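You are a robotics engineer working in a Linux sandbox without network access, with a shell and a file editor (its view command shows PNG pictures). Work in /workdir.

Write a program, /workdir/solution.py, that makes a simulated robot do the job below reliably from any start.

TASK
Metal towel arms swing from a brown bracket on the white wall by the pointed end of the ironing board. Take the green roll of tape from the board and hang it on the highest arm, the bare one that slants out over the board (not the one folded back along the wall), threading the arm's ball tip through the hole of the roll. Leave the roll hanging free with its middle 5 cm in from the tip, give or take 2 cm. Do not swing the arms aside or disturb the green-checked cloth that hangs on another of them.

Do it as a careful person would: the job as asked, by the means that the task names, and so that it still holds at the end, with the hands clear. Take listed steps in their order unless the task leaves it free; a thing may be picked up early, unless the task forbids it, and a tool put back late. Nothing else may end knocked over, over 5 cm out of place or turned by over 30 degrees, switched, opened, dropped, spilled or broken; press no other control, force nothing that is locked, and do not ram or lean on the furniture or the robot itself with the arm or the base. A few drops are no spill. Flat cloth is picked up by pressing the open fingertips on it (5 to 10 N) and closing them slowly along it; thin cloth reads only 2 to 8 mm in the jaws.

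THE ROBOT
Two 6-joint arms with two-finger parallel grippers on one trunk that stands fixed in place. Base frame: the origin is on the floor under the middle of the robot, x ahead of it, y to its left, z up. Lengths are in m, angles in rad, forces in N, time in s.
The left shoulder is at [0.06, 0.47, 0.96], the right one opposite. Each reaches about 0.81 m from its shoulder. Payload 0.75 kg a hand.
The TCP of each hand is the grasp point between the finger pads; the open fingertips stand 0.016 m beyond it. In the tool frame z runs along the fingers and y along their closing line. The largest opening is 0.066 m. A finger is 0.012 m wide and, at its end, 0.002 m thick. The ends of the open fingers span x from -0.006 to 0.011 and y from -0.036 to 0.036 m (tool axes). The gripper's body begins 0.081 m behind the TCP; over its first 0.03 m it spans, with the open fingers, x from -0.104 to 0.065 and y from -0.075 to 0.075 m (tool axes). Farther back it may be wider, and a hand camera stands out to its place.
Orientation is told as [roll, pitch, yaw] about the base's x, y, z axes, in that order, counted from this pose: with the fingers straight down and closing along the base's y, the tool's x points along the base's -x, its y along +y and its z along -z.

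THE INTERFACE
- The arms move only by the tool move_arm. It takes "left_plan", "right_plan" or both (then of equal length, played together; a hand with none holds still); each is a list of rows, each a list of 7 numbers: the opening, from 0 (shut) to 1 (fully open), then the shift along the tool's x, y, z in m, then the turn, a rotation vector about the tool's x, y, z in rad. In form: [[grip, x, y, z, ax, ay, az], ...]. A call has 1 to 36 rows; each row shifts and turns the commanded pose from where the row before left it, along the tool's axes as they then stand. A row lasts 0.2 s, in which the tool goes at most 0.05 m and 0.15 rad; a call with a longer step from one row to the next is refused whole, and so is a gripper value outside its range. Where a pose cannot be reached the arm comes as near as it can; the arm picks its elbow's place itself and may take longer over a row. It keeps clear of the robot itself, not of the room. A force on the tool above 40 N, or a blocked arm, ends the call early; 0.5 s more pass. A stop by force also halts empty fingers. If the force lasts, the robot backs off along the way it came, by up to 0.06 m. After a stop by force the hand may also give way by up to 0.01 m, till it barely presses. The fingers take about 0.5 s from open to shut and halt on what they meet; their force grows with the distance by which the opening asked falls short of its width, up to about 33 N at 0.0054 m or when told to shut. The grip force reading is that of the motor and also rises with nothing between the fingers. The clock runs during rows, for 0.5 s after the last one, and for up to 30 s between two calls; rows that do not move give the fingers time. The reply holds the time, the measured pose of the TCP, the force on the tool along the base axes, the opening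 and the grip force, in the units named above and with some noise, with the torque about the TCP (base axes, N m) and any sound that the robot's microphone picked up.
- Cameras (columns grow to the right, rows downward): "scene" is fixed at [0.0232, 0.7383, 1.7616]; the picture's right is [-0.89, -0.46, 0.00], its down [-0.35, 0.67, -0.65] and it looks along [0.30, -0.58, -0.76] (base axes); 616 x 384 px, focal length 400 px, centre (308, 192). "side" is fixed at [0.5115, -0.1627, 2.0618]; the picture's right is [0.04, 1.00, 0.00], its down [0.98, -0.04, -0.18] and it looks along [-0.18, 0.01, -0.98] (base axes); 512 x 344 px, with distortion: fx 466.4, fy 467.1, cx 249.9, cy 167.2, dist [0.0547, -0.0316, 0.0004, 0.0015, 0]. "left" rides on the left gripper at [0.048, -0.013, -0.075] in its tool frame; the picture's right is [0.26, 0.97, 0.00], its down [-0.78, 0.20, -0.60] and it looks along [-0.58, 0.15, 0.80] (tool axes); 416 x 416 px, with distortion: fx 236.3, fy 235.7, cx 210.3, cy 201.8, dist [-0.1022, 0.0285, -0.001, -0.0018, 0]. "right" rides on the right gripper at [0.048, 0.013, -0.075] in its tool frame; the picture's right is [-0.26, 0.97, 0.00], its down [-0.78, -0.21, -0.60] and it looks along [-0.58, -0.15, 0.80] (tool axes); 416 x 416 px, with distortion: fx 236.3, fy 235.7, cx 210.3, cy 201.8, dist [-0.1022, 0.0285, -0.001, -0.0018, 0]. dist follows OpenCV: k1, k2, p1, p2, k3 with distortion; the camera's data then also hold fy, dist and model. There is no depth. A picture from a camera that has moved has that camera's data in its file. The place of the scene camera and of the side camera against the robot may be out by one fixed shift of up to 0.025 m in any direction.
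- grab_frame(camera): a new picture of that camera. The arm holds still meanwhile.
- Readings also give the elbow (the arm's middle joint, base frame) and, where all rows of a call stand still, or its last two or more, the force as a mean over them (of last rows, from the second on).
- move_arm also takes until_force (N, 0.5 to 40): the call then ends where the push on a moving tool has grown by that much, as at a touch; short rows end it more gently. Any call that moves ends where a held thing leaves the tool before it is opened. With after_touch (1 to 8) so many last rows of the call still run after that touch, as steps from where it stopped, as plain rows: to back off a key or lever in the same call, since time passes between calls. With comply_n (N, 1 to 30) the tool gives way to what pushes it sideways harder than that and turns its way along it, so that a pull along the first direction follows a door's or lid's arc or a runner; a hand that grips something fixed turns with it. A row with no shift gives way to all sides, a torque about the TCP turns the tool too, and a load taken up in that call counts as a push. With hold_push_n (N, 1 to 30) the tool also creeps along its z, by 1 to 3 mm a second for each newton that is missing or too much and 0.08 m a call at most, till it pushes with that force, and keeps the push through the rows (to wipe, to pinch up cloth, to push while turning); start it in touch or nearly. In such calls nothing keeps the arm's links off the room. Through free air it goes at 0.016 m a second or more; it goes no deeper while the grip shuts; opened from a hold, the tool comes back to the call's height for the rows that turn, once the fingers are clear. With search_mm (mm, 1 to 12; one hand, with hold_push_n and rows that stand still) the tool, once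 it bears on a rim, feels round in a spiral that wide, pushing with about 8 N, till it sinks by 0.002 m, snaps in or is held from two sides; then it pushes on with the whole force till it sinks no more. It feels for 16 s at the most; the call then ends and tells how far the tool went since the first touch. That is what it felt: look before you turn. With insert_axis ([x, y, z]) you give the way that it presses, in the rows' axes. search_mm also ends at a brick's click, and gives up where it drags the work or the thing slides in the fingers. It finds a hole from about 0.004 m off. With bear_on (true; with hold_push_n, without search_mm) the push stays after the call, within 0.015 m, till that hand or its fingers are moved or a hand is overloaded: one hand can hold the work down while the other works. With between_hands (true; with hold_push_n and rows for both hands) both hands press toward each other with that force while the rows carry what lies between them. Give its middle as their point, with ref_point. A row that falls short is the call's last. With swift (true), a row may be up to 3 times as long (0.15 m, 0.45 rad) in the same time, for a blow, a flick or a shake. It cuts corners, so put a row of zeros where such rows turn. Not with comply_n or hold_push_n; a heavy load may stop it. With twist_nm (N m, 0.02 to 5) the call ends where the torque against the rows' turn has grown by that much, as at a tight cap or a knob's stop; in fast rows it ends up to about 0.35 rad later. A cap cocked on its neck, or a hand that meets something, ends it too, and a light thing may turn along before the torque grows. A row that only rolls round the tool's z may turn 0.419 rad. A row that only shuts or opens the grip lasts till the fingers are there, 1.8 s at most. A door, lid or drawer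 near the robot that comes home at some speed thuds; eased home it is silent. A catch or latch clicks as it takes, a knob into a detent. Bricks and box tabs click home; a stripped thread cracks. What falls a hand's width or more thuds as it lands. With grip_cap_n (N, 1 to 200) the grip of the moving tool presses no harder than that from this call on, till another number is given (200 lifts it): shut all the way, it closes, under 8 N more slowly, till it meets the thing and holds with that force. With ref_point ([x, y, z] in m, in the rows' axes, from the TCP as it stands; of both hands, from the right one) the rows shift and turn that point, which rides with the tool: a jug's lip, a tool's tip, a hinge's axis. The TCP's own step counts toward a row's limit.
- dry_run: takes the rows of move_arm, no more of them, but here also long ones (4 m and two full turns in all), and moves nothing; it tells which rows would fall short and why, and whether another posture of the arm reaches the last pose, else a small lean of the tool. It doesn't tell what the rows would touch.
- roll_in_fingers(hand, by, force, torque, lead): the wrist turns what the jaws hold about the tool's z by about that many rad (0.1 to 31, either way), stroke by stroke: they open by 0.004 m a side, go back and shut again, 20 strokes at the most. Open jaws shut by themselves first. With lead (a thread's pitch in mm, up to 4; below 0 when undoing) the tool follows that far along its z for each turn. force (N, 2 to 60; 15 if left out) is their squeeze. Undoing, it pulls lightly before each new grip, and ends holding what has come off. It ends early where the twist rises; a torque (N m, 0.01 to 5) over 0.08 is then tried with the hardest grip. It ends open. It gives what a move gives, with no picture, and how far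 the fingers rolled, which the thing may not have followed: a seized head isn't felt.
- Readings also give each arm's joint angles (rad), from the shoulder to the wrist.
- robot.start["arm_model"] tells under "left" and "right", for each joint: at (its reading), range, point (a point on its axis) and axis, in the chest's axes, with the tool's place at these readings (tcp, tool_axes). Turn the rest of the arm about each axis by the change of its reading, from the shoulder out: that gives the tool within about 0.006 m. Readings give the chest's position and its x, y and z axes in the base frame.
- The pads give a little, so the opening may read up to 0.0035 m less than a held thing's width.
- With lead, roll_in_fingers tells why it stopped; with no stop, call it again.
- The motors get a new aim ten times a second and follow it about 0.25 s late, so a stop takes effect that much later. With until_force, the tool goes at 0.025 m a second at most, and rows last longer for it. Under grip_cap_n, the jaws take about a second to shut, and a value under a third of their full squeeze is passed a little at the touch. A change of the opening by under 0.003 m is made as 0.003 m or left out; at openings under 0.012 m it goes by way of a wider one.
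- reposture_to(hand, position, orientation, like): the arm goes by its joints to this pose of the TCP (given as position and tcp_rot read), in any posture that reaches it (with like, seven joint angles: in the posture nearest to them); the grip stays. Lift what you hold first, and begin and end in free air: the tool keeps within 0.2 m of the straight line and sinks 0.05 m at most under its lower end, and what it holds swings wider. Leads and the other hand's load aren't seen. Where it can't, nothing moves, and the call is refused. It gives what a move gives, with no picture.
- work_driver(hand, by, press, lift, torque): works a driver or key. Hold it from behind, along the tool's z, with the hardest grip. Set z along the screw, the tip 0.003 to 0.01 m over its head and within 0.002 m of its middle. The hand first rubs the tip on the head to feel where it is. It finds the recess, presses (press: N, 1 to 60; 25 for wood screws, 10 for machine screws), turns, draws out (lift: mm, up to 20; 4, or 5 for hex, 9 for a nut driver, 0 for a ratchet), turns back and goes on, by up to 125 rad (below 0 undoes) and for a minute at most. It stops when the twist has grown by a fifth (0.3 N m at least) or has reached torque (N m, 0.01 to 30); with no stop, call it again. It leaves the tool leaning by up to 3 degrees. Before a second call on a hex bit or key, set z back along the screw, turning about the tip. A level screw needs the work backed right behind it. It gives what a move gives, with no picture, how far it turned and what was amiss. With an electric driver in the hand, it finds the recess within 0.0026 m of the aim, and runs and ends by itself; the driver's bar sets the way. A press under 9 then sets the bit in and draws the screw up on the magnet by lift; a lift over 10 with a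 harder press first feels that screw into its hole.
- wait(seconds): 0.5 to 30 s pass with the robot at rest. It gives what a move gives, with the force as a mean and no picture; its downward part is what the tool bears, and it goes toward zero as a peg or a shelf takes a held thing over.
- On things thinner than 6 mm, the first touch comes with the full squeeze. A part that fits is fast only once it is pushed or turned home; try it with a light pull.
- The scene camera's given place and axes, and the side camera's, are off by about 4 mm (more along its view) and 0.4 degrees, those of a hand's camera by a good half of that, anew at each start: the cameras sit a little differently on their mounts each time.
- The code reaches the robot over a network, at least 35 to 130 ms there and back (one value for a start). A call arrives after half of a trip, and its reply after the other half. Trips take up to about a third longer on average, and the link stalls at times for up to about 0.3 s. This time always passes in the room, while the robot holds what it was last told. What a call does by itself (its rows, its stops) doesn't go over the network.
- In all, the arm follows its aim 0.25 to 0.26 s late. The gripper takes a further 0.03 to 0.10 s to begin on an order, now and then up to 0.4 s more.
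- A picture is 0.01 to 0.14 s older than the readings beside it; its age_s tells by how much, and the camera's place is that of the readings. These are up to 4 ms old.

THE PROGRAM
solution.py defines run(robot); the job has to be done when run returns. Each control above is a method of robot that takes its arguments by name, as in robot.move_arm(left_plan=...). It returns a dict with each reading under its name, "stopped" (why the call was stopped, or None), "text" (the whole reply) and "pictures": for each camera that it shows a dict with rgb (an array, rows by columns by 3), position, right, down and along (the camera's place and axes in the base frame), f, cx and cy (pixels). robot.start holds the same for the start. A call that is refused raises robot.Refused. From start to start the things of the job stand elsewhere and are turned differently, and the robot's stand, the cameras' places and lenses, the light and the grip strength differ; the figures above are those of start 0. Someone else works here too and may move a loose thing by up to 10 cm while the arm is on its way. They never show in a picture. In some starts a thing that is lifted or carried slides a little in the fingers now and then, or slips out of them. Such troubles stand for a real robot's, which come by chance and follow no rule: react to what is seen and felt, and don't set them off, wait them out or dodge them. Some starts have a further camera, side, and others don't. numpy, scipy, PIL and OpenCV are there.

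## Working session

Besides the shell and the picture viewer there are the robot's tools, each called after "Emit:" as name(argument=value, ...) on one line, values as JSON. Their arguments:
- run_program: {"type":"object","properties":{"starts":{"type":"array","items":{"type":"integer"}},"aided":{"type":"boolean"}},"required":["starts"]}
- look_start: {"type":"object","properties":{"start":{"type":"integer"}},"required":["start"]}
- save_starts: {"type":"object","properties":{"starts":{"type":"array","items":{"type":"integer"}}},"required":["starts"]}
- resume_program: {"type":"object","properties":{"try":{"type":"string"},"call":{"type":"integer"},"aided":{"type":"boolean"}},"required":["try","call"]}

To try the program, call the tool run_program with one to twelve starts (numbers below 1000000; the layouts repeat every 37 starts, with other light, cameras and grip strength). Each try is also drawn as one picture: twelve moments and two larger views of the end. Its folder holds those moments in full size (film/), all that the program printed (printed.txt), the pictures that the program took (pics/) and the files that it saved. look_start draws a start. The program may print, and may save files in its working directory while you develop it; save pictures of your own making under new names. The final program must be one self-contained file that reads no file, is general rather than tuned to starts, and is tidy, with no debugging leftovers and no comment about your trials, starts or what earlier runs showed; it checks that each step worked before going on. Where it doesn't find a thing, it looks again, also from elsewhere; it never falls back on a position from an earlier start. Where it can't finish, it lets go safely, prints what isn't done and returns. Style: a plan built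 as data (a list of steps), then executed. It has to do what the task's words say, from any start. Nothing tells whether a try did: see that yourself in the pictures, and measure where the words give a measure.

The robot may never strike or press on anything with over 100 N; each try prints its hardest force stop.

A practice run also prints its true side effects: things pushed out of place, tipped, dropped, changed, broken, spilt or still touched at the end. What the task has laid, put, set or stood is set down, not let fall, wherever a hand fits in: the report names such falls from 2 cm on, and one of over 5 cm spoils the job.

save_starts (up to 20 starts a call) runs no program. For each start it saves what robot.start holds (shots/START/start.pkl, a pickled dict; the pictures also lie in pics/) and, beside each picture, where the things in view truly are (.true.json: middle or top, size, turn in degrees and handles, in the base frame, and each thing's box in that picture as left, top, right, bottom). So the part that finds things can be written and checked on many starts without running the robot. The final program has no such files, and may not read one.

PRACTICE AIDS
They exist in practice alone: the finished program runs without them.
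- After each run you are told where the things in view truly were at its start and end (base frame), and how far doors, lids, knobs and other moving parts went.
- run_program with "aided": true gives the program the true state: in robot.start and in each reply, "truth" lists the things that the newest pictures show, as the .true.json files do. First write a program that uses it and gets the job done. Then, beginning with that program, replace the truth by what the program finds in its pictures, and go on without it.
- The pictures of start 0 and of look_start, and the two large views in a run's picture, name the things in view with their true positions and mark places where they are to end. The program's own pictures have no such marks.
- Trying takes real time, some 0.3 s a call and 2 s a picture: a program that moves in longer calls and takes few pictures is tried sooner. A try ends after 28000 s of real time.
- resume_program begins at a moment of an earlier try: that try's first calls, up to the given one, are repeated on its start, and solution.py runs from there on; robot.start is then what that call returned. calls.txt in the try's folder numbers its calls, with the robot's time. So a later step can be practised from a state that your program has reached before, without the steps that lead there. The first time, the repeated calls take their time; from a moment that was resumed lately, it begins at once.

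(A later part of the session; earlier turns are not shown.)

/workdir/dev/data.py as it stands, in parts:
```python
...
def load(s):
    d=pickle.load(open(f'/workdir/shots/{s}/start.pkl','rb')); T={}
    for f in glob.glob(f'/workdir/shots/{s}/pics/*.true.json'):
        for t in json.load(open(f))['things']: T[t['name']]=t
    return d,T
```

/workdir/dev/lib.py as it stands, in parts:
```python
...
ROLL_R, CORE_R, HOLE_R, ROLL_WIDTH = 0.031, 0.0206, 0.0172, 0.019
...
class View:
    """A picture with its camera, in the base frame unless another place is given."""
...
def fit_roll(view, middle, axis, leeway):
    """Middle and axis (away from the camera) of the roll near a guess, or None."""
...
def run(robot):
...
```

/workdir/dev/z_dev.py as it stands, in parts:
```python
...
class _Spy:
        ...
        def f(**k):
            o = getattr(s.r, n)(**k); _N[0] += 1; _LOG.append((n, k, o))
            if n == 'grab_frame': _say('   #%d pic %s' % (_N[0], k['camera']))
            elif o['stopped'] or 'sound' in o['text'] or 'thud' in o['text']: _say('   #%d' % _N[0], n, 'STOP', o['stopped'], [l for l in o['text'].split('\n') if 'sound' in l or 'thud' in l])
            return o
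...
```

```bash
cd /workdir/dev; cat e_job.py
```

```text
# ---------------------------------------------------------------- the steps

class Job:
    """The steps of the job and what they have found out."""

    def __init__(self, robot):
        self.link = Link(robot)
        self.arms = {hand: Arm(self.link, hand) for hand in HANDS}
        self.cameras = [name for name in robot.start["pictures"] if name not in HANDS]
        self.room = Room()
        self.hang = None  # the hold in which the ball was sighted
        self.tip = None  # the fix of the ball in that hold
        self.taken = None  # the hold in which the roll left the board, and from where
        self.held = None  # middle and axis of the gripped roll in the tool frame
        self.way_out = None  # an arm at close work, and the pose to which it can draw back
        self.threaded = False  # the roll may be on the rod
        self.hanging = None  # where it was seen to hang, from the ball
        self.done = False

    @property
    def free_hands(self):
        """An arm that stands below the board's top is left where it is."""
        return [hand for hand, arm in self.arms.items() if arm.tcp[2] > BOARD_Z - 0.02]

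    def travel(self, hand, goal):
        arm, other = self.arms[hand], self.arms[OTHER[hand]]
        self.way_out = None
        arm.follow(find_route(self.room, hand, arm.joints, goal, body(other.hand, other.joints), arm.holding), 0.025)

    def survey(self):
        """Find the rack and the roll, moving the hands to lookouts while one is not in sight."""
        lookouts = [(hand, np.r_[swing, LOOKOUT]) for hand, swing in LOOKOUT_SWINGS if hand in self.free_hands]
        while not self.look_round(least_score=1.25 + 0.035 * len(lookouts)):
            if not lookouts:
                raise Setback("the rack or the roll is nowhere in sight")
            self.travel(*lookouts.pop(0))

    def look_round(self, least_score):
        room = self.room
        fixed = [View(self.link.picture(name)) for name in self.cameras]
        by_hand = [arm.look().carried(arm.tcp, arm.axes) for arm in self.arms.values()]
        for views, least in ((fixed, least_score), (by_hand, 1.5)):
            if room.hinge is None:
                score, hinge, heading = max(map(spot_rack, views), key=lambda fit: fit[0])
                if score > least:
                    room.hinge, room.heading = np.r_[hinge, RODS[0][0]], heading
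        sightings = []
        for view in fixed + by_hand:
            spotted = spot_roll(view)
            if spotted:
                doubt = 0.025 if view in fixed else 0.1 * norm(spotted[0] - view.position)
                sightings.append((doubt + 0.05 * max(0.95 - spotted[1], 0), view, spotted[0]))
        if not sightings:
            return False
        sightings.sort(key=lambda sighting: -sighting[0])
        room.roll = sightings[-1][2]
        for _, view, roll in sightings:
            room.add_clutter([place + (room.roll - roll)[:2] for place in spot_clutter(view, roll)])
        room.free_spots = max((spot_free_places(view, roll) for _, view, roll in sightings), key=len)
        return room.hinge is not None

    def make_way(self, hand, path):
        """Draw the other arm back if it is near this one's path."""
        idle = self.arms[OTHER[hand]]
        rest = best_rest(self.room, idle.hand, idle.joints, between(np.vstack([self.arms[hand].joints, *path]), 5))
        if rest is not None and idle.hand in self.free_hands:
            self.travel(idle.hand, rest)

    def sight_tip(self, hang):
        """Measure the ball with the empty hand, in the posture in which the roll will meet it.

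        The camera begins beside the rod's line, from where the ball stands out against the wall.
        """
        arm, room = self.arms[hang.hand], self.room
        inward, side = hang.frame[:, 2], level(room.heading + np.pi / 2)
        camera = hang.axes @ (arm.camera - GRIP_POINT)
        camera -= (camera @ inward) * inward
        for aside in (0.05 * side - camera, 0.03 * side + 0.035 * Z - camera, -0.04 * side - camera, 0 * side):
            stations = [hang.frame.T @ aside * share - depth * Z for share, depth in SIGHTINGS]
            postures = hang.joints(room.ball, stations)
            if room.merit(hang.hand, postures, at_rod=True) == -np.inf:
                continue
            self.travel(hang.hand, postures[0])
            tip = self.close_in_on_ball(hang, stations)
            if tip:
                room.hinge = room.hinge + tip.point - room.ball
                self.hang, self.tip = hang, tip
                return
        room.hinge = self.hang = None
        raise Setback("there is no ball where the rack was seen")

    def close_in_on_ball(self, hang, stations):
        """Follow the ball from station to station; None unless it stays in one place."""
        arm = self.arms[hang.hand]
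        tip = Fix(arm, self.room.ball)
        for station, leeway in zip(stations[1:] + [ROD_STATIONS[1]], (0.06, 0.02, 0.012, 0.008)):
            guess = tip.in_tool()
            ball = fit_ball(arm.look(), guess, tip.axes.T @ hang.frame[:, 2], leeway, 0.025 + leeway / 2)
            if ball is None or norm(ball - guess) > 2 * leeway:
                return None
            tip.add(ball)
            tip.bring(GRIP_POINT, hang.frame @ station, hang.axes, 0.008)
        return tip

    def look_down(self, hold):
        """From over the roll, find it anew; turn the hand another way if this one no longer suits."""
        arm, room = self.arms[hold.hand], self.room
        for _ in range(3):
            self.travel(hold.hand, hold.joints(room.roll, BOARD_STATIONS)[0])
            view, fix = arm.look(), Fix(arm, room.roll)
            spotted = spot_roll(view.carried(arm.tcp, arm.axes))
            if spotted:
                fix.point = spotted[0]
            roll = fit_roll(view, fix.in_tool(), fix.axes.T @ -Z, 0.02)
            if roll is None:
                break
            fix.add(*roll)
            moved, room.roll = norm(fix.point - room.roll), fix.point
            room.add_clutter(spot_clutter(view.carried(arm.tcp, fix.axes), room.roll))
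            best_merit, best = best_on_board(room, hold.hand, hold.lean, room.roll, arm.joints)
            merit = room.merit(hold.hand, hold.joints(room.roll, BOARD_STATIONS), at_board=True)
            if best_merit == -np.inf:
                raise Setback("the roll cannot be gripped like this where it lies")
            if moved < 0.04 and merit > best_merit - 0.3:
                return hold, fix
            hold = best
        raise Setback("the roll does not lie where it was seen")

    def grasp(self, hold, fix, lying):
        """Come down beside the roll, slide the fingers onto its widest part, and shut them."""
        arm, axis = self.arms[hold.hand], hold.frame[:, 2]
        for station, tolerance in zip(BOARD_STATIONS[1:4], (0.008, 0.002, 0.002)):
            offset = hold.frame @ station
            for _ in range(4):
                fix.bring(GRIP_POINT, offset, hold.axes, 0.7 * tolerance)
                roll = fit_roll(arm.look(), fix.in_tool(), fix.axes.T @ axis, 0.012)
                if roll is None or norm(roll[0] - fix.in_tool()) > 0.015:
                    raise Setback("the roll has moved")
                fix.add(roll[0], roll[1] if lying else None)
                if norm(fix.offset(GRIP_POINT) - offset) < tolerance:
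                    break
            if norm(fix.offset(GRIP_POINT) - offset) > tolerance + 0.003:
                raise Setback("the fingers do not get round the roll")
        self.held = roll
        arm.grip(0)
        if not arm.holding:
            raise Setback("the fingers missed the roll")

    def pick(self, hold):
        arm = self.arms[hold.hand]
        hold, fix = self.look_down(hold)
        self.way_out = arm, arm.tcp, arm.axes
        self.taken = hold, fix.point
        self.grasp(hold, fix, lying=True)
        fix.bring(GRIP_POINT, hold.frame @ BOARD_STATIONS[4], hold.axes, 0.01)
        self.check_held(arm, arm.look())

    def check_held(self, arm, view):
        """Measure how the roll sits in the fingers."""
        held = fit_roll(view, *self.held, 0.015)
        if held is None or not arm.holding:
            raise Setback("the roll is not in the fingers")
        self.held = held

    def squared(self, hold):
        """Tool axes that make up for most of the roll's tilt in the fingers."""
        tilt = np.cross(hold.axes @ self.held[1], hold.frame[:, 2])
        return rotation(tilt * max(1 - 0.08 / (norm(tilt) + 1e-9), 0)) @ hold.axes

    def lay_down(self, hold, spot):
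        """Lower the roll until the board takes it, and leave it there."""
        arm = self.arms[hold.hand]
        self.travel(hold.hand, hold.joints(spot, BOARD_STATIONS)[4])
        self.way_out = arm, arm.tcp + 0.06 * Z, arm.axes
        axes = self.squared(hold)
        arm.settle(self.held[0], spot + 0.012 * Z, axes, 0.004)
        for _ in range(7):
            place = arm.tcp + arm.axes @ self.held[0]
            arm.glide(self.held[0], place - 0.006 * Z, axes, stride=0.003, learn=False)
            if (arm.tcp + arm.axes @ self.held[0])[2] > place[2] - 0.002:
                break
        else:
            raise Setback("the board does not take the roll")
        self.let_go(hold, [(ASIDE, 0, -0.004), (0, 0, -0.1)])

    def let_go(self, hold, shifts):
        """Open the fingers and slide them off the roll."""
        arm = self.arms[hold.hand]
        arm.grip(1)
        for shift in shifts:
            arm.glide(np.zeros(3), arm.tcp + hold.frame @ shift, arm.axes)
        self.way_out = None

    def steer_roll(self, hang, offset, tolerance):
        """Bring the roll's middle to an offset from the ball. Tells whether the ball was seen."""
        arm, tip, seen = self.arms[hang.hand], self.tip, False
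        for _ in range(4):
            tip.bring(self.held[0], offset, self.squared(hang), 0.7 * tolerance)
            view = arm.look()
            self.check_held(arm, view)
            ball = None if self.threaded else fit_ball(view, tip.in_tool(), tip.axes.T @ hang.frame[:, 2], 0.012, 0.008)
            if ball is not None and norm(ball - tip.in_tool()) < 0.015:
                tip.add(ball)
                seen = True
            miss = norm(hang.frame.T @ (tip.offset(self.held[0]) - offset) * (1, 1, 0.4))
            if miss < tolerance:
                break
        if miss > tolerance + 0.003:
            raise Setback("the roll does not get in line with the rod")
        return seen

    def offer(self, hang):
        """Carry the roll to the rod and line its hole up with the ball."""
        arm, inward = self.arms[hang.hand], hang.frame[:, 2]
        self.travel(hang.hand, hang.joints(self.room.ball, ROD_STATIONS)[1])
        self.way_out = arm, arm.tcp, arm.axes
        self.check_held(arm, arm.look())
        seen = [self.steer_roll(hang, depth * inward, tolerance) for depth, tolerance in ((-0.05, 0.006), (-0.028, 0.003))]
        if not any(seen):
            self.hang = None
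            raise Setback("the ball does not show through the hole")

    def thread(self, hang):
        inward = hang.frame[:, 2]
        self.steer_roll(hang, 0 * inward, 0.003)
        self.threaded = True
        for depth in (HANG_DEPTH / 2, HANG_DEPTH):
            self.steer_roll(hang, depth * inward, 0.004)

    def release(self, hang):
        """Lower the roll onto the rod and draw the hand back."""
        self.steer_roll(hang, HANG_DEPTH * hang.frame[:, 2] - (HOLE_R - ROD_R - 0.002) * Z, 0.003)
        self.let_go(hang, np.diff(ROD_STATIONS[2:], axis=0))

    def inspect(self, hang):
        """With the hand clear, see that the roll hangs, and how far in."""
        arm, tip, inward = self.arms[hang.hand], self.tip, hang.frame[:, 2]
        self.hanging = None
        for station in (ROD_STATIONS[4], ROD_STATIONS[1]):
            tip.bring(GRIP_POINT, hang.frame @ station, hang.axes, 0.01)
            view = arm.look()
            for depth in (HANG_DEPTH, 0.01, 0.085):
                guess = tip.in_tool() + tip.axes.T @ (depth * inward - (HOLE_R - ROD_R) * Z)
                roll = fit_roll(view, guess, tip.axes.T @ inward, 0.02)
                if roll is not None:
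                    self.hanging = tip.offset(roll[0])
                    if abs(self.hanging @ inward - HANG_DEPTH) > 0.013:
                        raise Setback("the roll hangs too far from its place")
                    tip.bring(GRIP_POINT, hang.frame @ ROD_STATIONS[0], hang.axes, 0.02)
                    self.done = True
                    return
        self.threaded = False
        raise Setback("the roll does not hang on the rod")

    def take_again(self, hang):
        """Grip the roll where it hangs and lift it off the rod, to shift it."""
        arm, inward = self.arms[hang.hand], hang.frame[:, 2]
        fix = Fix(arm, self.tip.point + self.hanging)
        fix.error, depth, self.hanging = self.tip.error, self.hanging @ inward, None
        self.way_out = arm, arm.tcp, arm.axes
        self.grasp(hang, fix, lying=False)
        for depth in (depth, HANG_DEPTH):
            self.steer_roll(hang, depth * inward, 0.004)

    def make_safe(self):
        """After a setback: draw back from close work, and lay a roll still held on the board."""
        for arm in self.arms.values():
            if arm.opening == 0 and not arm.holding:
                arm.grip(1)
        if self.way_out:
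            (arm, tcp, axes), self.way_out = self.way_out, None
            arm.glide(np.zeros(3), tcp, axes)
        if any(arm.holding for arm in self.arms.values()):
            self.threaded = False
            self.lay_down(*self.taken)


# ---------------------------------------------------------------- the plan

def make_plan(job):
    """The steps, each as words, action and arguments, that lead on from what is known now."""
    room, hang = job.room, job.hang
    if job.threaded and job.hanging is None:
        return [("check the roll", job.inspect, hang)]
    if job.threaded:
        return [("shift the roll", job.take_again, hang),
                ("let the roll hang", job.release, hang),
                ("check the roll", job.inspect, hang)]

    hangs = [best_on_rod(room, hand, lean) for hand in job.free_hands for lean in LEANS]
    if hang:
        hangs.append((room.merit(hang.hand, hang.joints(room.ball, ROD_STATIONS), at_rod=True) + 0.6, hang))
    hangs = [option for option in hangs if option[0] > -np.inf]
    merit, pick, hang = best_holds(room, hangs, room.roll)
    relay_merit, relay_pick, lay, spot = best_relay(room, job.free_hands, hangs)
    if relay_merit > merit:
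        path = [relay_pick.joints(room.roll, BOARD_STATIONS), lay.joints(spot, BOARD_STATIONS)]
        return [("make way", job.make_way, lay.hand, path),
                ("pick up the roll", job.pick, relay_pick),
                ("lay the roll within better reach", job.lay_down, lay, spot)]
    if merit == -np.inf:
        raise Setback("no hand can bring the roll to the rod")
    at_rod, at_board = hang.joints(room.ball, ROD_STATIONS), pick.joints(room.roll, BOARD_STATIONS)
    return [("make way", job.make_way, hang.hand, [at_rod[0], at_board, at_rod[1:]]),
            *[("sight the tip", job.sight_tip, hang)] * (hang is not job.hang),
            ("pick up the roll", job.pick, pick),
            ("line the roll up", job.offer, hang),
            ("thread the tip through", job.thread, hang),
            ("let the roll hang", job.release, hang),
            ("check the roll", job.inspect, hang)]


def execute(plan):
    """Do steps in their order, up to the first that does not work. Tells whether all did."""
    for words, action, *arguments in plan:
        try:
            action(*arguments)
        except Setback as setback:
            print(f"Could not {words}: {setback}.")
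            return False
    return True


def run(robot):
    job = Job(robot)
    for _ in range(ROUNDS):
        try:
            if not job.threaded:
                job.survey()
            plan = make_plan(job)
        except Setback as setback:
            print(f"Cannot go on: {setback}.")
            break
        if not execute(plan) and not any(execute([("make safe", job.make_safe)]) for _ in range(3)):
            break
        if job.done:
            print(f"The roll hangs {job.hanging @ job.hang.frame[:, 2] + BALL_R:.3f} m in from the tip.")
            return
    print("Not done: the roll does not hang in its place on the top towel arm.")
```

```bash
cd /workdir/dev; cat c_plan.py d_arm.py
```

```text
# ---------------------------------------------------------------- planning

@dataclass
class Hold:
    """How a hand stands to the roll. The frame's z runs along the roll's axis, away from the
    hand, and its y along the closing line; the hand leans from there toward the frame's -x."""
    hand: str
    lean: float
    frame: np.ndarray

    @property
    def axes(self):
        return self.frame @ turn(Y, self.lean)

    def joints(self, target, stations):
        """Joint angles that put the grip point at stations (in the frame's axes) from a target."""
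        axes = self.axes[..., None, :, :]
        places = target[..., None, :] + np.asarray(stations) @ np.swapaxes(self.frame, -1, -2)
        return joints_for(self.hand, places - axes @ GRIP_POINT, axes)


@dataclass
class Room:
    """What is known of the places of the things."""
    hinge: np.ndarray = None
    heading: float = None
    roll: np.ndarray = None
    clutter: list = field(default_factory=list)
    free_spots: np.ndarray = None

    @property
    def ball(self):
        return self.hinge + ROD_LENGTH * level(self.heading)

    def add_clutter(self, places):
        self.clutter = [old for old in self.clutter if all(norm(old - new) > 0.045 for new in places)] + places

    def bars(self, at_rod):
        """Ends and radii, with a margin, of bars that cover the things to keep clear of."""
        bars = [(np.r_[MAST, 0.8], np.r_[MAST, 2.0], MAST_R + 0.02)]
        bars += [(shoulder - 0.12 * Z, shoulder - 0.02 * Z, 0.06) for shoulder in SHOULDER.values()]
        bars += [(np.r_[place, BOARD_Z], np.r_[place, BOARD_Z + CLUTTER_HEIGHT - 0.008], CLUTTER_R + 0.002)
                 for place in self.clutter]
        if self.hinge is not None:
            for height, angle in RODS[at_rod:]:
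                root = self.hinge + (height - RODS[0][0]) * Z
                bars.append((root, root + ROD_LENGTH * level(self.heading + angle), BALL_R + 0.025))
            for drop in CLOTH_DROPS:
                ends = [root - drop * Z + reach * level(self.heading + angle) for reach in CLOTH_SPAN]
                bars.append((*ends, 0.055))
        return bars

    def clearance(self, hand, joints, holding=False, at_board=False, at_rod=False):
        """Least spare distance of an arm from the room; the work that it is at is left out."""
        middles, radii = body(hand, joints, holding)
        gaps = middles[..., 2] - BOARD_Z - 0.012
        if at_board:
            gaps[..., :len(FINGER_BALLS)] = np.inf
        for start, end, radius in self.bars(at_rod):
            gaps = np.minimum(gaps, segment_distance(middles, start, end) - radius)
        if self.hinge is not None:
            out = (middles - self.hinge) @ level(self.heading + WALL_NORMAL)
            beyond = (middles - self.hinge) @ level(self.heading + WALL_NORMAL - np.pi / 2) - WALL_CORNER
            gaps = np.minimum(gaps, out - 0.015 + np.clip(beyond, 0, WALL_RECESS))
        return (gaps - radii).min(-1)

    def merit(self, hand, joints, **work):
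        """How well an arm can pass through rows of joint angles: up to 2, or -inf if it cannot."""
        slack = joint_slack(joints).min(-1)
        gap = self.clearance(hand, joints, **work).min(-1)
        steady = np.abs(np.diff(joints, axis=-2)).max((-1, -2), initial=0) < 1.2
        strain = np.clip(EASY_ELBOW - joints[..., 2].min(-1), 0, None)
        score = np.sqrt(np.clip(slack / 0.4, 0, 1)) + np.sqrt(np.clip(gap / 0.03, 0, 1)) - 6 * strain ** 2
        return np.where((slack > 0) & (gap > 0) & steady, score, -np.inf)


def distance_to(hand, joints, balls, holding=False):
    """Least distance of an arm from a set of balls (middles, radii)."""
    middles, radii = body(hand, joints, holding)
    gaps = cdist(middles.reshape(-1, 3), balls[0]) - balls[1]
    return (gaps.min(-1).reshape(middles.shape[:-1]) - radii).min(-1)


def best_on_board(room, hand, lean, place, near=None):
    """Merit and hold for taking the roll from a place on the board, or laying it there."""
    frames = turn(Z, np.radians(np.arange(0, 360, 7.5))) @ FINGERS_DOWN
    joints = Hold(hand, lean, frames).joints(place, BOARD_STATIONS)
    merits = room.merit(hand, joints, at_board=True)
    if near is not None:
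        merits -= 0.04 * np.abs(joints[:, 0] - near).sum(-1)
    return merits.max(), Hold(hand, lean, frames[merits.argmax()])


def best_on_rod(room, hand, lean):
    """Merit and hold for hanging the roll; a level closing line lets it go most gently."""
    inward = -level(room.heading)
    spins = np.radians(np.arange(0, 360, 10.0))
    frames = np.column_stack([Z, np.cross(inward, Z), inward]) @ turn(Z, spins)
    joints = Hold(hand, lean, frames).joints(room.ball, ROD_STATIONS)
    merits = room.merit(hand, joints, at_rod=True) + 0.3 * np.abs(np.cos(spins))
    return merits.max(), Hold(hand, lean, frames[merits.argmax()])


def best_holds(room, hangs, place):
    """Merit, pick and hang of the best way from a place on the board to one of the hangs."""
    options = [(-np.inf, None, None)]
    for merit, hang in hangs:
        near = hang.joints(room.ball, ROD_STATIONS)[0]
        pick_merit, pick = best_on_board(room, hang.hand, hang.lean, place, near)
        options.append((merit + pick_merit - 2 * abs(hang.lean - BEST_LEAN), pick, hang))
    return max(options, key=lambda option: option[0])


def best_relay(room, hands, hangs):
    """Merit, pick, hold and spot for moving the roll to where a hand that reaches the rod can take it."""
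    picks = [best_on_board(room, hand, lean, room.roll) for hand in hands for lean in LEANS]
    picks = sorted((pick for pick in picks if pick[0] > -np.inf), key=lambda pick: -pick[0])[:2]
    options = [(-np.inf, None, None, None)]
    for spot in room.free_spots:
        onward = best_holds(room, hangs, spot)[0]
        for merit, pick in picks if onward > -np.inf else []:
            lay_merit, lay = best_on_board(room, pick.hand, pick.lean, spot)
            total = merit + lay_merit - 4 + onward - norm(spot - room.roll) - RELAY_COST
            options.append((total, pick, lay, spot))
    return max(options, key=lambda option: option[0])


def rest_postures(swings):
    """Joint angles of an arm drawn back over its own base, fingers down."""
    return np.array([(swing, shoulder, elbow, 0, min(np.pi - shoulder - elbow, 2.0), 0) for swing in swings
                     for shoulder, elbow in ((-0.25, 1.6), (-0.55, 1.8), (-0.75, 1.7))])


def best_rest(room, hand, joints, other_path):
    """Where an idle arm is out of the other one's way, or None if it already is."""
    middles, radii = body(OTHER[hand], other_path, holding=True)
    swept = middles.reshape(-1, 3), np.tile(radii, len(other_path))
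    if distance_to(hand, joints, swept) > 0.08:
        return None
    postures = rest_postures(np.linspace(-1.6, 1.6, 17))
    spare = np.minimum(room.clearance(hand, postures), distance_to(hand, postures, swept) - 0.08)
    return postures[(np.minimum(spare, 0.04) - 0.01 * np.abs(postures - joints).sum(-1)).argmax()]


def between(corners, count):
    """A path through corners (the last axis but one), with so many steps from each to the next."""
    shares = np.linspace(0, 1, count + 1)[1:, None]
    steps = corners[..., :-1, None, :] + shares * np.diff(corners, axis=-2)[..., None, :]
    return steps.reshape(corners.shape[:-2] + (-1, corners.shape[-1]))


def find_route(room, hand, start, goal, other_balls, holding):
    """Corners of a short path by the joints that keeps clear of the room and the other arm."""
    def spare(joints):
        return np.minimum(room.clearance(hand, joints, holding),
                          distance_to(hand, joints, other_balls, holding) - 0.025)

    allowed = min(spare(np.array([start, goal])).min(), 0) - 0.002
    chance = np.random.default_rng(0)
    best = start + np.linspace(0, 1, 5)[:, None] * (goal - start)
    for spread in (0.05, 0.15, 0.4, 0.4, 0.25, 0.25, 0.15, 0.15, 0.1, 0.1, 0.05, 0.05) * 2:
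        routes = np.repeat(best[None], 40, 0)
        bends = chance.normal(0, spread, (39, 1, 6)) + chance.normal(0, spread / 2, (39, 3, 6))
        routes[1:, 1:-1] = np.clip(best[1:-1] + bends * (chance.random((39, 1, 6)) < 0.6), JOINT_LOW, JOINT_HIGH)
        paths = between(routes, 10)
        gaps = spare(paths)
        strides = norm(np.diff(links(hand, paths)[2], axis=1)) + 0.05 * norm(np.diff(paths, axis=1))
        crowding = np.clip(0.03 - gaps[:, 1:], 0, None) / 0.015
        costs = (strides * (1 + crowding ** 2)).sum(1) + 30 * np.clip(allowed - gaps.min(1), 0, None)
        best = routes[costs.argmin()]
        if gaps[costs.argmin()].min() > 0.03:
            break
    if spare(between(best, 30)).min() < allowed - 0.005:
        raise Setback(f"no free way for the {hand} arm")
    return best[1:]

# ---------------------------------------------------------------- moving

class Link:
    """The robot and its newest readings."""

    def __init__(self, robot):
        self.robot = robot
        self.readings = robot.start

    def call(self, control, **arguments):
        try:
            self.readings = getattr(self.robot, control)(**arguments)
        except self.robot.Refused as refusal:
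            raise Setback(f"{control} was refused: {refusal}") from None
        if self.readings["stopped"]:
            raise Stopped(f"{control} was stopped: {self.readings['stopped']}")

    def picture(self, camera):
        return self.robot.grab_frame(camera=camera)["pictures"][camera]


class Arm:
    """One arm, moved by its joints, with commands that lead them by their sag and friction."""

    def __init__(self, link, hand):
        self.link, self.hand = link, hand
        self.opening = 1.0
        self.aim = None  # the joint angles commanded
        self.ways = np.zeros(6)  # in which each joint last turned
        self.learnt = np.zeros((2, 6))  # further lead for each way
        picture = link.robot.start["pictures"][hand]
        self.camera = self.axes.T @ (picture["position"] - self.tcp)
        self.camera_axes = self.axes.T @ camera_axes(picture)
        self.calibrated = False

    @property
    def joints(self):
        return np.delete(self.link.readings[self.hand + "_joint angles"], 2) * JOINT_SIGN[self.hand]

    @property
    def tcp(self):
        return np.array(self.link.readings[self.hand + "_position"])

    @property
    def axes(self):
        return Rotation.from_euler("xyz", self.link.readings[self.hand + "_tcp_rot"]).as_matrix() @ FINGERS_DOWN

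    @property
    def holding(self):
        width = self.link.readings[self.hand + "_gripper_width"]
        return self.opening == 0 and -0.008 < width - 2 * ROLL_R < 0.002

    def lead(self, joints):
        reach = norm((links(self.hand, joints)[1] - SHOULDER[self.hand])[:2])
        sag = np.array([0, 0.061 * reach, 0.005, 0, 0.001, 0])
        friction = np.array([0.004, 0.011 + 0.016 * reach, 0.005, 0.003, 0.004, 0.003])
        return self.ways * friction - sag + np.where(self.ways > 0, *self.learnt)

    def anchor(self):
        """Make the command known again by setting it to where the arm stands."""
        self.ways[:] = 0
        aim = self.joints + self.lead(self.joints)
        tcp, axes = links(self.hand, aim)[2:]
        self.link.call("reposture_to", hand=self.hand, position=tcp.tolist(),
                       orientation=Rotation.from_matrix(axes @ FINGERS_DOWN).as_euler("xyz").tolist(),
                       like=np.insert(aim * JOINT_SIGN[self.hand], 2, 0).tolist())
        self.aim = aim

    def send(self, aims, **options):
        """Play joint commands, one a row."""
        tcp, axes = links(self.hand, np.vstack([self.aim, *aims]))[2:]
        back = np.swapaxes(axes[:-1], -1, -2)
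        rows = np.c_[np.full(len(aims), self.opening), apply(back, np.diff(tcp, axis=0)), rotvec_of(back @ axes[1:])]
        self.aim = None
        for first in range(0, len(rows), 36):
            self.link.call("move_arm", **{self.hand + "_plan": rows[first:first + 36].tolist()}, **options)
        self.aim = aims[-1]

    def pieces(self, start, end, stride):
        """Joint commands from one to another, none more than a stride from the last."""
        tcp, axes = links(self.hand, start + np.linspace(0, 1, 9)[:, None] * (end - start))[2:]
        turns = norm(rotvec_of(np.swapaxes(axes[:-1], -1, -2) @ axes[1:]))
        length = 8 * max(norm(np.diff(tcp, axis=0)).max() / stride, turns.max() / 0.12)
        return list(between(np.array([start, end]), int(max(length, np.abs(end - start).max() / 0.12)) + 1))

    def follow(self, corners, stride, learn=True):
        """Go through joint postures; a joint that turns back first takes up its slack."""
        if joint_slack(np.array(corners)).min() < -0.08:
            raise Setback(f"the {self.hand} arm would pass a joint's limit")
        if self.aim is None:
            self.anchor()
        aims, reached, moved = [self.aim], self.joints, np.zeros(6, bool)
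        for corner in corners:
            moving = np.abs(corner - reached) > 0.0012
            reversing = moving & (np.sign(corner - reached) != self.ways)
            self.ways[moving] = np.sign(corner - reached)[moving]
            if reversing.any():
                aims += self.pieces(aims[-1], np.where(reversing, reached + self.lead(reached), aims[-1]), 0.04)
            aims += self.pieces(aims[-1], np.where(moving, corner + self.lead(corner), aims[-1]), stride)
            reached, moved = np.where(moving, corner, reached), moved | moving
        self.send(aims[1:] + aims[-1:])
        if learn:
            change = 0.6 * np.clip(reached - self.joints, -0.015, 0.015) * moved
            self.learnt = np.clip(self.learnt + change * [self.ways > 0, self.ways < 0], -0.03, 0.03)

    def glide(self, point, place, axes, stride=0.008, learn=True):
        """Bring a point of the tool to a place in a straight line, turning the tool to these axes."""
        start, twist = self.tcp + self.axes @ point, rotvec_of(self.axes.T @ axes)
        shares = np.linspace(0, 1, int(norm(place - start) / 0.015 + norm(twist) / 0.15) + 2)[1:, None]
        turned = self.axes @ rotation(shares * twist)
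        corners = joints_for(self.hand, start + shares * (place - start) - turned @ point, turned)
        if np.abs(np.diff(np.vstack([self.joints, corners]), axis=0)).max() > 0.8:
            raise Setback(f"the {self.hand} wrist would have to flip")
        self.follow(corners, stride, learn)

    def settle(self, point, place, axes, tolerance):
        """Glide to a pose, and make up for what the readings show to be missing."""
        holding = self.holding
        for _ in range(4):
            try:
                self.glide(point, place, axes)
            except Stopped:
                if self.holding != holding or norm(self.tcp + self.axes @ point - place) > 0.006:
                    raise
                return
            if norm(self.tcp + self.axes @ point - place) < tolerance:
                return
        if norm(self.tcp + self.axes @ point - place) > 0.012:
            raise Setback(f"the {self.hand} arm does not get to its aim")

    def grip(self, opening):
        if self.aim is None:
            self.anchor()
        self.opening = opening
        self.send([self.aim] * 4, grip_cap_n=GRIP_FORCE)

    def look(self):
        """A view from the hand, in the tool frame. The open fingertips tell where its camera sits."""
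        picture = self.link.picture(self.hand)
        if not self.calibrated and self.opening == 1:
            shift = fit_fingers(View(picture, self.camera, self.camera_axes))
            if shift is not None:
                self.camera, self.calibrated = self.camera - shift, True
        return View(picture, self.camera, self.camera_axes)


class Fix:
    """A fixed point as one arm's camera finds it, in terms of that arm's readings.

    Sightings from several places also tell how the true tool is turned against its reading.
    """

    def __init__(self, arm, guess):
        self.arm, self.point = arm, guess
        self.error = np.eye(3)
        self.sightings = []

    @property
    def axes(self):
        return self.arm.axes @ self.error

    def in_tool(self):
        return self.axes.T @ (self.point - self.arm.tcp)

    def add(self, seen, down=None):
        """Take in where the point is seen in the tool frame, and maybe which way is down there."""
        self.sightings = self.sightings[-7:] + [(self.arm.tcp, self.arm.axes, seen, down)]

        def misses(values):
            error, rows = rotation(values[3:]), [values[3:] / 0.06]
            for tcp, axes, point, way in self.sightings:
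                rows.append((tcp + axes @ error @ point - values[:3]) / (0.001 + 0.015 * norm(point)))
                if way is not None:
                    rows.append((axes @ error @ way + Z) / 0.04)
            return np.concatenate(rows)

        self.error = rotation(least_squares(misses, np.r_[self.point, 0, 0, 0], loss="soft_l1").x[3:])
        self.point = self.arm.tcp + self.axes @ seen

    def offset(self, point):
        """Where a point of the tool is, from the fixed one."""
        return self.arm.tcp + self.axes @ point - self.point

    def bring(self, point, offset, axes, tolerance):
        """Bring a point of the tool to an offset from the fixed one, with these true tool axes."""
        self.arm.settle(self.error @ point, self.point + offset, axes @ self.error.T, tolerance)
```

```bash
cd /workdir/dev; cat z_dev.py tr.sh show.py build.sh; ls ../runs | tail -20
```

```text
# ================================================================ DEV ONLY
import pickle, traceback, time
np.set_printoptions(precision=1, suppress=True, linewidth=200)
_LOG, _TXT, _N = [], [], [0]
def _say(*a): _TXT.append(' '.join(map(str, a)))
class _Spy:
    def __init__(s, r): s.r = r; s.start = r.start; s.Refused = r.Refused
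    def __getattr__(s, n):
        def f(**k):
            o = getattr(s.r, n)(**k); _N[0] += 1; _LOG.append((n, k, o))
            if n == 'grab_frame': _say('   #%d pic %s' % (_N[0], k['camera']))
            elif o['stopped'] or 'sound' in o['text'] or 'thud' in o['text']: _say('   #%d' % _N[0], n, 'STOP', o['stopped'], [l for l in o['text'].split('\n') if 'sound' in l or 'thud' in l])
            return o
        return f
def _wrap(owner, name, show):
    g = globals(); f = g[name] if owner is None else getattr(owner, name)
    def w(*a, **k):
        o = f(*a, **k); show(o, *a, **k); return o
    if owner is None: g[name] = w
    else: setattr(owner, name, w)
def _follow(o, arm, corners, stride, learn=True):
    r = arm.link.readings; q = np.array(corners)[-1]
    _say('   #%d t%.0f %s n%d err' % (_N[0], r['t'], arm.hand[0], len(corners)), (links(arm.hand, arm.joints)[2] - links(arm.hand, q)[2]) * 1e3, 'q', np.round((arm.joints - q) * 1e3).astype(int), 'way', arm.ways.astype(int), 'F%.0f' % norm(np.array(r[arm.hand + '_wrist_force'])))
_wrap(Arm, 'follow', _follow)
_wrap(Arm, 'grip', lambda o, arm, g: _say('   grip', g, arm.link.readings[arm.hand + '_gripper_width'], arm.link.readings[arm.hand + '_grip_force']))
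_wrap(None, 'fit_roll', lambda o, v, m, a, l: _say('    roll', o and ((o[0] - GRIP_POINT) * 1e3, 'd', (o[0] - m) * 1e3, 'tilt', np.degrees(np.cross(a, o[1])))))
_wrap(None, 'fit_ball', lambda o, v, g, *a: _say('    ball', None if o is None else ((o - GRIP_POINT) * 1e3, 'd', (o - g) * 1e3)))
_wrap(None, 'fit_fingers', lambda o, v: _say('    fingers', None if o is None else o * 1e3))
_wrap(Fix, 'add', lambda o, f, *a: _say('    fix', f.point * 1e3, 'w', np.degrees(rotvec_of(f.error))))
def _step(name):
    f = getattr(Job, name)
    def w(s, *a):
        _say('STEP', name, '#%d' % _N[0], *['%s lean %.0f x %s' % (h.hand, np.degrees(h.lean), np.round(h.frame[:, 0], 2).tolist()) for h in a if isinstance(h, Hold)])
        try: return f(s, *a)
        except Setback as e: _say('SETBACK', e); raise
        finally:
            if name == 'survey': r = s.room; _say('  room', r.hinge is not None and (r.ball * 1e3, np.degrees(r.heading)), r.roll is not None and r.roll * 1e3, [c * 1e3 for c in r.clutter])
    w.__name__ = name; setattr(Job, name, w)
for _n in ('survey', 'make_way', 'sight_tip', 'pick', 'offer', 'thread', 'release', 'inspect', 'lay_down', 'make_safe', 'take_again'):
    if hasattr(Job, _n): _step(_n)
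_run = run
def run(robot):
    _LOG.append(('start', {}, robot.start))
    try: _run(_Spy(robot))
    except Exception: _say(traceback.format_exc()); print(traceback.format_exc())
    finally:
        pickle.dump(_LOG, open('log.pkl', 'wb')); open('trace.txt', 'w').write('\n'.join(_TXT) + '\n')
_FITS = []
def _keep(kind):
    _wrap(None, kind, lambda o, v, *a, **k: _FITS.append((kind, _N[0], v.position, v.axes, a, o)))
for _n in ('fit_roll', 'fit_ball', 'fit_fingers'): _keep(_n)
_run2 = run
def run(robot):
    try: _run2(robot)
    finally: pickle.dump(_FITS, open('fits.pkl', 'wb'))
#!/bin/bash
# tr.sh run before after : context round setbacks
grep -B${2:-12} -A${3:-0} SETBACK /workdir/runs/$1/trace.txt | sed -e 's/array(//g; s/])/]/g; s/  */ /g; s/\[ /[/g' | grep -v ' pic ' | cut -c1-150
import sys,pickle,os
from lib import *; from mont import mont
def draw(im,v,kind,o,col,k):
    if o is None: return
    if kind=='fit_ball':
        ray=unit(o-v.position); pts=o+BALL_R*circle(ray,24)
    elif kind=='fit_roll':
        f=o[0]-o[1]*ROLL_WIDTH/2; pts=np.vstack([f+CORE_R*circle(o[1],24),f+ROLL_R*circle(o[1],24)])
    else: pts=np.array([np.array(e[i])*(1,s,1)+o for s in (-1,1) for e in FINGER_EDGES for i in (0,1)])
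    for u in v.project(pts): cv2.circle(im,tuple(np.int32((u+0.5)*k)),1,col,-1)
if __name__=='__main__':
    d='/workdir/runs/'+sys.argv[1]; LOG=pickle.load(open(d+'/log.pkl','rb'))
    F=pickle.load(open(d+'/fits.pkl','rb')) if os.path.exists(d+'/fits.pkl') else []
    ims=[]
    for n in map(int,sys.argv[2:]):
        pic=LOG[n][2]['pictures'][LOG[n][1]['camera']]; im=pic['rgb'][...,::-1].copy()
        for kind,m,p,A,a,o in F:
            if m==n: draw(im,View(pic,p,A),kind,o,(0,0,255),1)
        cv2.putText(im,str(n),(4,16),0,0.6,(0,255,255)); ims.append(im)
    mont(ims,min(4,len(ims)),'/workdir/v.png',(380,380))
#!/bin/bash
cd /workdir/dev
cat a_base.py b_vision.py c_plan.py d_arm.py e_job.py > lib.py
if [ "$1" = final ]; then cp lib.py ../solution.py; else cat lib.py z_dev.py > ../solution.py; fi
python3 -c "import ast;ast.parse(open('/workdir/solution.py').read())"
003_start1
004_start21
004_start23
004_start31
005_start1
006_start0
006_start18
006_start21
006_start27
006_start3
006_start7
007_start0
007_start14
007_start23
007_start28
007_start3
007_start9
```

```bash
cd /workdir/dev; for r in 007_start28 007_start14 007_start9; do echo == $r; grep -B7 SETBACK ../runs/$r/trace.txt | sed -e 's/array(//g; s/])/]/g; s/  */ /g; s/\[ /[/g' | cut -c1-160; done
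```

```text
== 007_start28
 #31 pic left
 roll ([0.1, 0.4, 1. ], 'd', [0.1, -0.1, -0.3], 'tilt', [0.6, -0.7, 0.4])
 ball ([-24.9, -0.2, 43.5], 'd', [0.9, -0.2, -1.4])
 fix [439.9 17.5 1065.7] w [-0.2 1.9 -0.8]
 #32 t49 l n2 err [0. 1.3 -0.3] q [1 -2 2 -5 2 7] way [1 1 -1 -1 -1 1] F16
 #33 pic left
 roll None
SETBACK the roll is not in the fingers
--
 #56 t87 l n4 err [0.7 -0.7 1.1] q [1 0 -5 -2 1 3] way [-1 -1 -1 -1 1 1] F10
 #57 pic left
 roll ([0.2, 0.3, 0.2], 'd', [-0.2, -0.1, 0.2], 'tilt', [0.5, -0.4, 0.3])
STEP offer #57 left lean 30 x [0.22, 0.26, -0.94]
 #58 t94 l n4 err [0.7 1.4 -0.8] q [0 0 2 3 6 -6] way [1 1 -1 1 -1 -1] F15
 #59 pic left
 roll None
SETBACK the roll is not in the fingers
--
 #88 pic left
 roll ([-0.1, 0.5, -0.6], 'd', [-0.1, 0. , 0.1], 'tilt', [0.2, -0.1, 0.1])
 ball ([-25.6, 0.5, 44.6], 'd', [-0.2, 0.1, 0.9])
 fix [440.8 17.3 1065.4] w [-0.3 2. -0.9]
 #89 t142 l n2 err [-0.8 -0.5 1.2] q [-3 -1 -2 0 4 -6] way [1 1 -1 -1 -1 1] F16
 #90 pic left
 roll None
SETBACK the roll is not in the fingers
== 007_start14
 #31 t56 l n4 err [-0.9 -0.8 -2.6] q [-4 1 3 13 -5 -6] way [-1 1 1 -1 -1 1] F5
 #32 pic left
 roll ([-0.2, 0.4, 0.7], 'd', [-0. , 0.1, 0.1], 'tilt', [-0.8, -2.1, -0.6])
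 #33 t58 l n2 err [1.9 2.3 -4.2] q [6 5 0 -1 7 11] way [-1 1 -1 1 -1 -1] F20
 #34 t59 l n1 err [1.2 0.5 0.8] q [2 2 -7 6 5 -1] way [-1 -1 -1 1 -1 -1] F13
 #35 pic left
 roll None
SETBACK the roll is not in the fingers
== 007_start9
 #31 t52 l n4 err [1.4 1.2 -0.4] q [1 1 -3 4 -3 5] way [1 -1 -1 1 1 -1] F9
 #32 pic left
 roll ([-0.3, 0.4, -1.2], 'd', [-0.3, 0.6, 0.6], 'tilt', [-1. , 0.6, -0.4])
STEP offer #32 left lean 22 x [0.22, 0.27, -0.94]
 #33 t60 l n4 err [-0.4 0.9 -2.8] q [-1 2 -1 -22 4 19] way [1 1 1 1 -1 1] F5
 #34 pic left
 roll None
SETBACK the roll is not in the fingers
--
 fix [500.4 325. 895.2] w [-2.9 -4. 0.3]
 grip 0 0.0605 17.6
 #57 t99 l n4 err [0.2 -0.8 1.8] q [-3 -4 -2 3 -1 -4] way [-1 -1 -1 1 1 -1] F8
 #58 pic left
 roll ([1. , 0.2, 0.4], 'd', [-0. , -0.2, 0.4], 'tilt', [-0.4, 0. , -0.2])
STEP offer #58 left lean 22 x [0.22, 0.27, -0.94]
 #59 move_arm STOP stopped in row 8 (left hand): the held thing left the tool; the commanded pose is now the measured one []
SETBACK move_arm was stopped: stopped in row 8 (left hand): the held thing left the tool; the commanded pose is now the measured one
```

```bash
cd /workdir/dev; python3 show.py 007_start28 31 33 59 90; cp ../v.png ../v1.png; python3 - <<'E'
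import subprocess,cv2,numpy as np
subprocess.run('python3 show.py 007_start14 32 35',shell=True); a=cv2.imread('../v.png')
subprocess.run('python3 show.py 007_start9 32 34',shell=True); b=cv2.imread('../v.png')
cv2.imwrite('../v.png',np.vstack([cv2.imread('../v1.png'),np.hstack([a,b])]))
E
```

```text
(no output)
```

View /workdir/v.png

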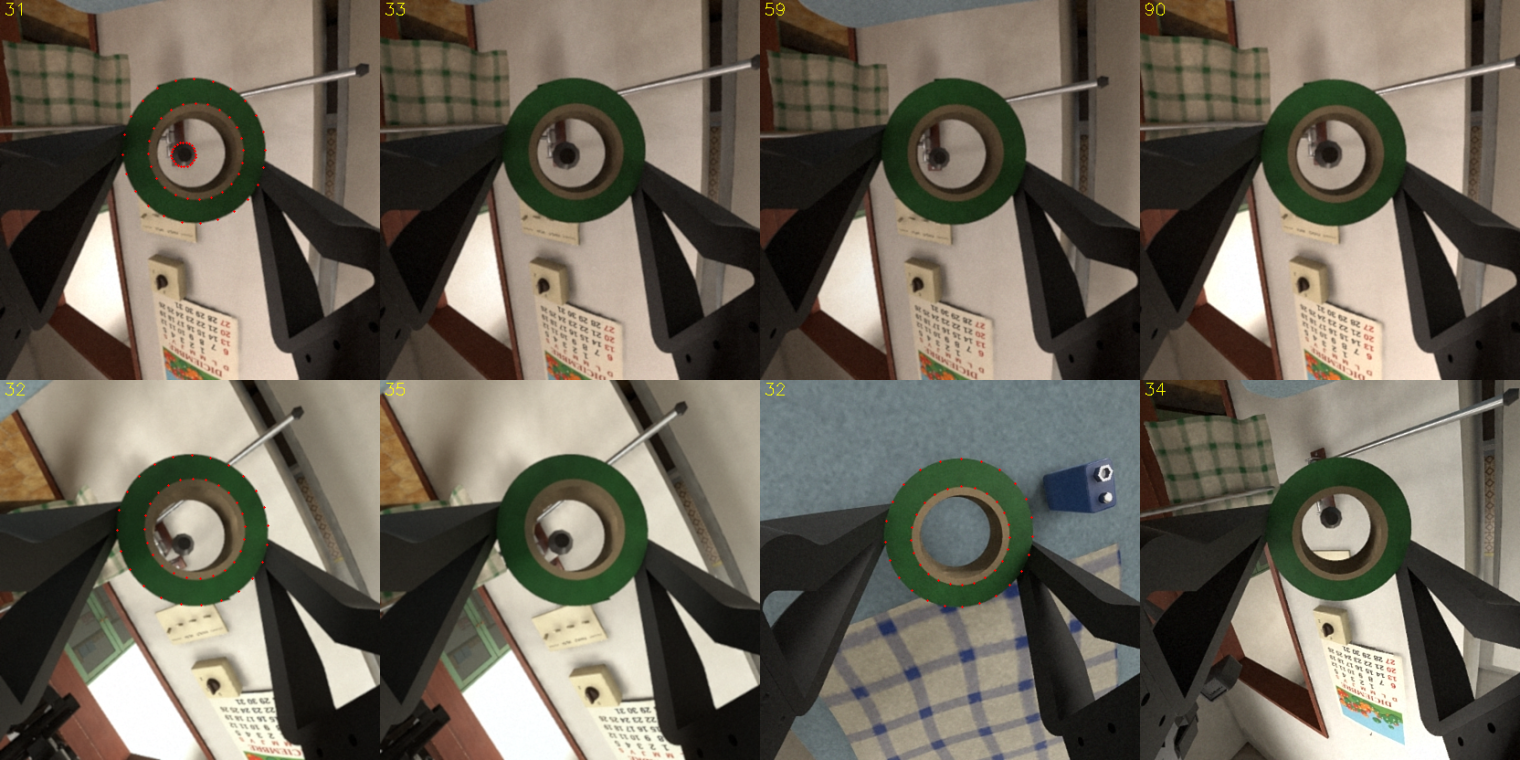

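```bash
cd /workdir/dev; cat > replay_roll.py <<'E'
import sys,pickle,os,glob
import lib; from lib import *
np.set_printoptions(precision=1,suppress=True,linewidth=200)
fo=lib.fit_outline; last={}
def w(*a,**k):
    o=fo(*a,**k); last['f']=o[1]; last['s']=a[3]; last['v']=o[0]; return o
lib.fit_outline=w
def cases(runs):
    for r in runs:
        d='/workdir/runs/'+r
        if not os.path.exists(d+'/fits.pkl'): continue
        LOG=pickle.load(open(d+'/log.pkl','rb')); F=pickle.load(open(d+'/fits.pkl','rb'))
        for kind,n,p,A,a,o in F:
            if kind!='fit_roll': continue
            pic=LOG[n][2]['pictures'][LOG[n][1]['camera']]
            yield r,n,View(pic,p,A),a,o
if __name__=='__main__':
    runs=sys.argv[1:] or sorted(os.path.basename(d) for d in glob.glob('/workdir/runs/00[6-9]*'))
    for r,n,v,a,o in cases(runs):
        o2=lib.fit_roll(v,*a); f=last['f']
        if o2 is None or o is None or f.mean()<0.8: print(r,n,o is not None,o2 is not None,'found %.2f core %.2f out %.2f'%(f.mean(),f[:48].mean(),f[48:].mean()),'start',(last['s'][:3]-a[0]+a[1]*ROLL_WIDTH/2)*1e3,'end',(last['v'][:3]-a[0]+a[1]*ROLL_WIDTH/2)*1e3,np.degrees(last['v'][3:]))
E
python3 replay_roll.py
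```

```text
006_start21 20 False False found 0.00 core 0.00 out 0.00 start [ -8.   2. -12.] end [ -8.   2. -12.] [0. 0. 0.]
006_start27 133 True True found 0.77 core 0.81 out 0.73 start [0. 0. 0.] end [-0.  -0.   0.2] [ 0.  -0.5  0. ]
006_start3 94 False False found 0.05 core 0.06 out 0.03 start [ 12.   6. -12.] end [  23.8   10.4 -100.2] [47.  -9.4  0. ]
006_start7 41 True True found 0.76 core 0.79 out 0.73 start [ 0.   0.  -2.5] end [0. 0. 0.] [ 0.  -0.3 -0.1]
007_start0 46 True True found 0.77 core 0.77 out 0.77 start [ 0.  -0.  -2.5] end [-0.  0.  0.] [-0.   0.6 -0.1]
007_start0 48 True True found 0.79 core 0.77 out 0.81 start [0.  0.  2.5] end [ 0.1 -0.  -0. ] [ 0.1 -0.7  0. ]
007_start14 35 False False found 0.02 core 0.02 out 0.02 start [ 0.   0.  -2.5] end [ 28.4  -4.2 -54.3] [ 0.5 -0.7  0.4]
007_start14 67 True True found 0.75 core 1.00 out 0.50 start [ 0.   0.  -2.5] end [ 0.1  0.1 -1.7] [1.4 0.1 1.1]
007_start14 75 True True found 0.68 core 0.77 out 0.58 start [ 0.   0.  -2.5] end [-0.4 -0.1 -0.2] [-0.2  1.6 -0.5]
007_start14 77 True True found 0.71 core 0.79 out 0.62 start [0.  0.  2.5] end [ 0.2 -0.1  0. ] [-0.6 -0.7 -0.4]
007_start28 33 False False found 0.04 core 0.02 out 0.06 start [0. 0. 0.] end [ 28.5  -9.3 -55.6] [-0.2 -0.1 -0.1]
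007_start28 59 False False found 0.03 core 0.00 out 0.06 start [0.  0.  2.5] end [ 23.7  -4.6 -42.8] [ 0.7  0.3 -0.7]
007_start28 90 False False found 0.06 core 0.10 out 0.02 start [0. 0. 0.] end [ -0.7  -0.8 -56.8] [-1.6 -1.6 -0.8]
007_start28 121 True True found 0.79 core 1.00 out 0.58 start [0. 0. 0.] end [ 0.4  0.1 -0.2] [ 1.4 -2.6  1. ]
007_start28 129 True True found 0.70 core 0.83 out 0.56 start [ 0.   0.  -2.5] end [ 0.1 -0.1  0.5] [-1.6 -2.5 -0.7]
007_start9 34 False False found 0.07 core 0.06 out 0.08 start [-2.5  0.   5. ] end [-8.7 -4.2 -7.4] [7.4 5.  1.3]
007_start9 95 True True found 0.78 core 0.81 out 0.75 start [ 0.   0.  -2.5] end [-0.  -0.   0.1] [-0.4 -0.6 -0.3]
```

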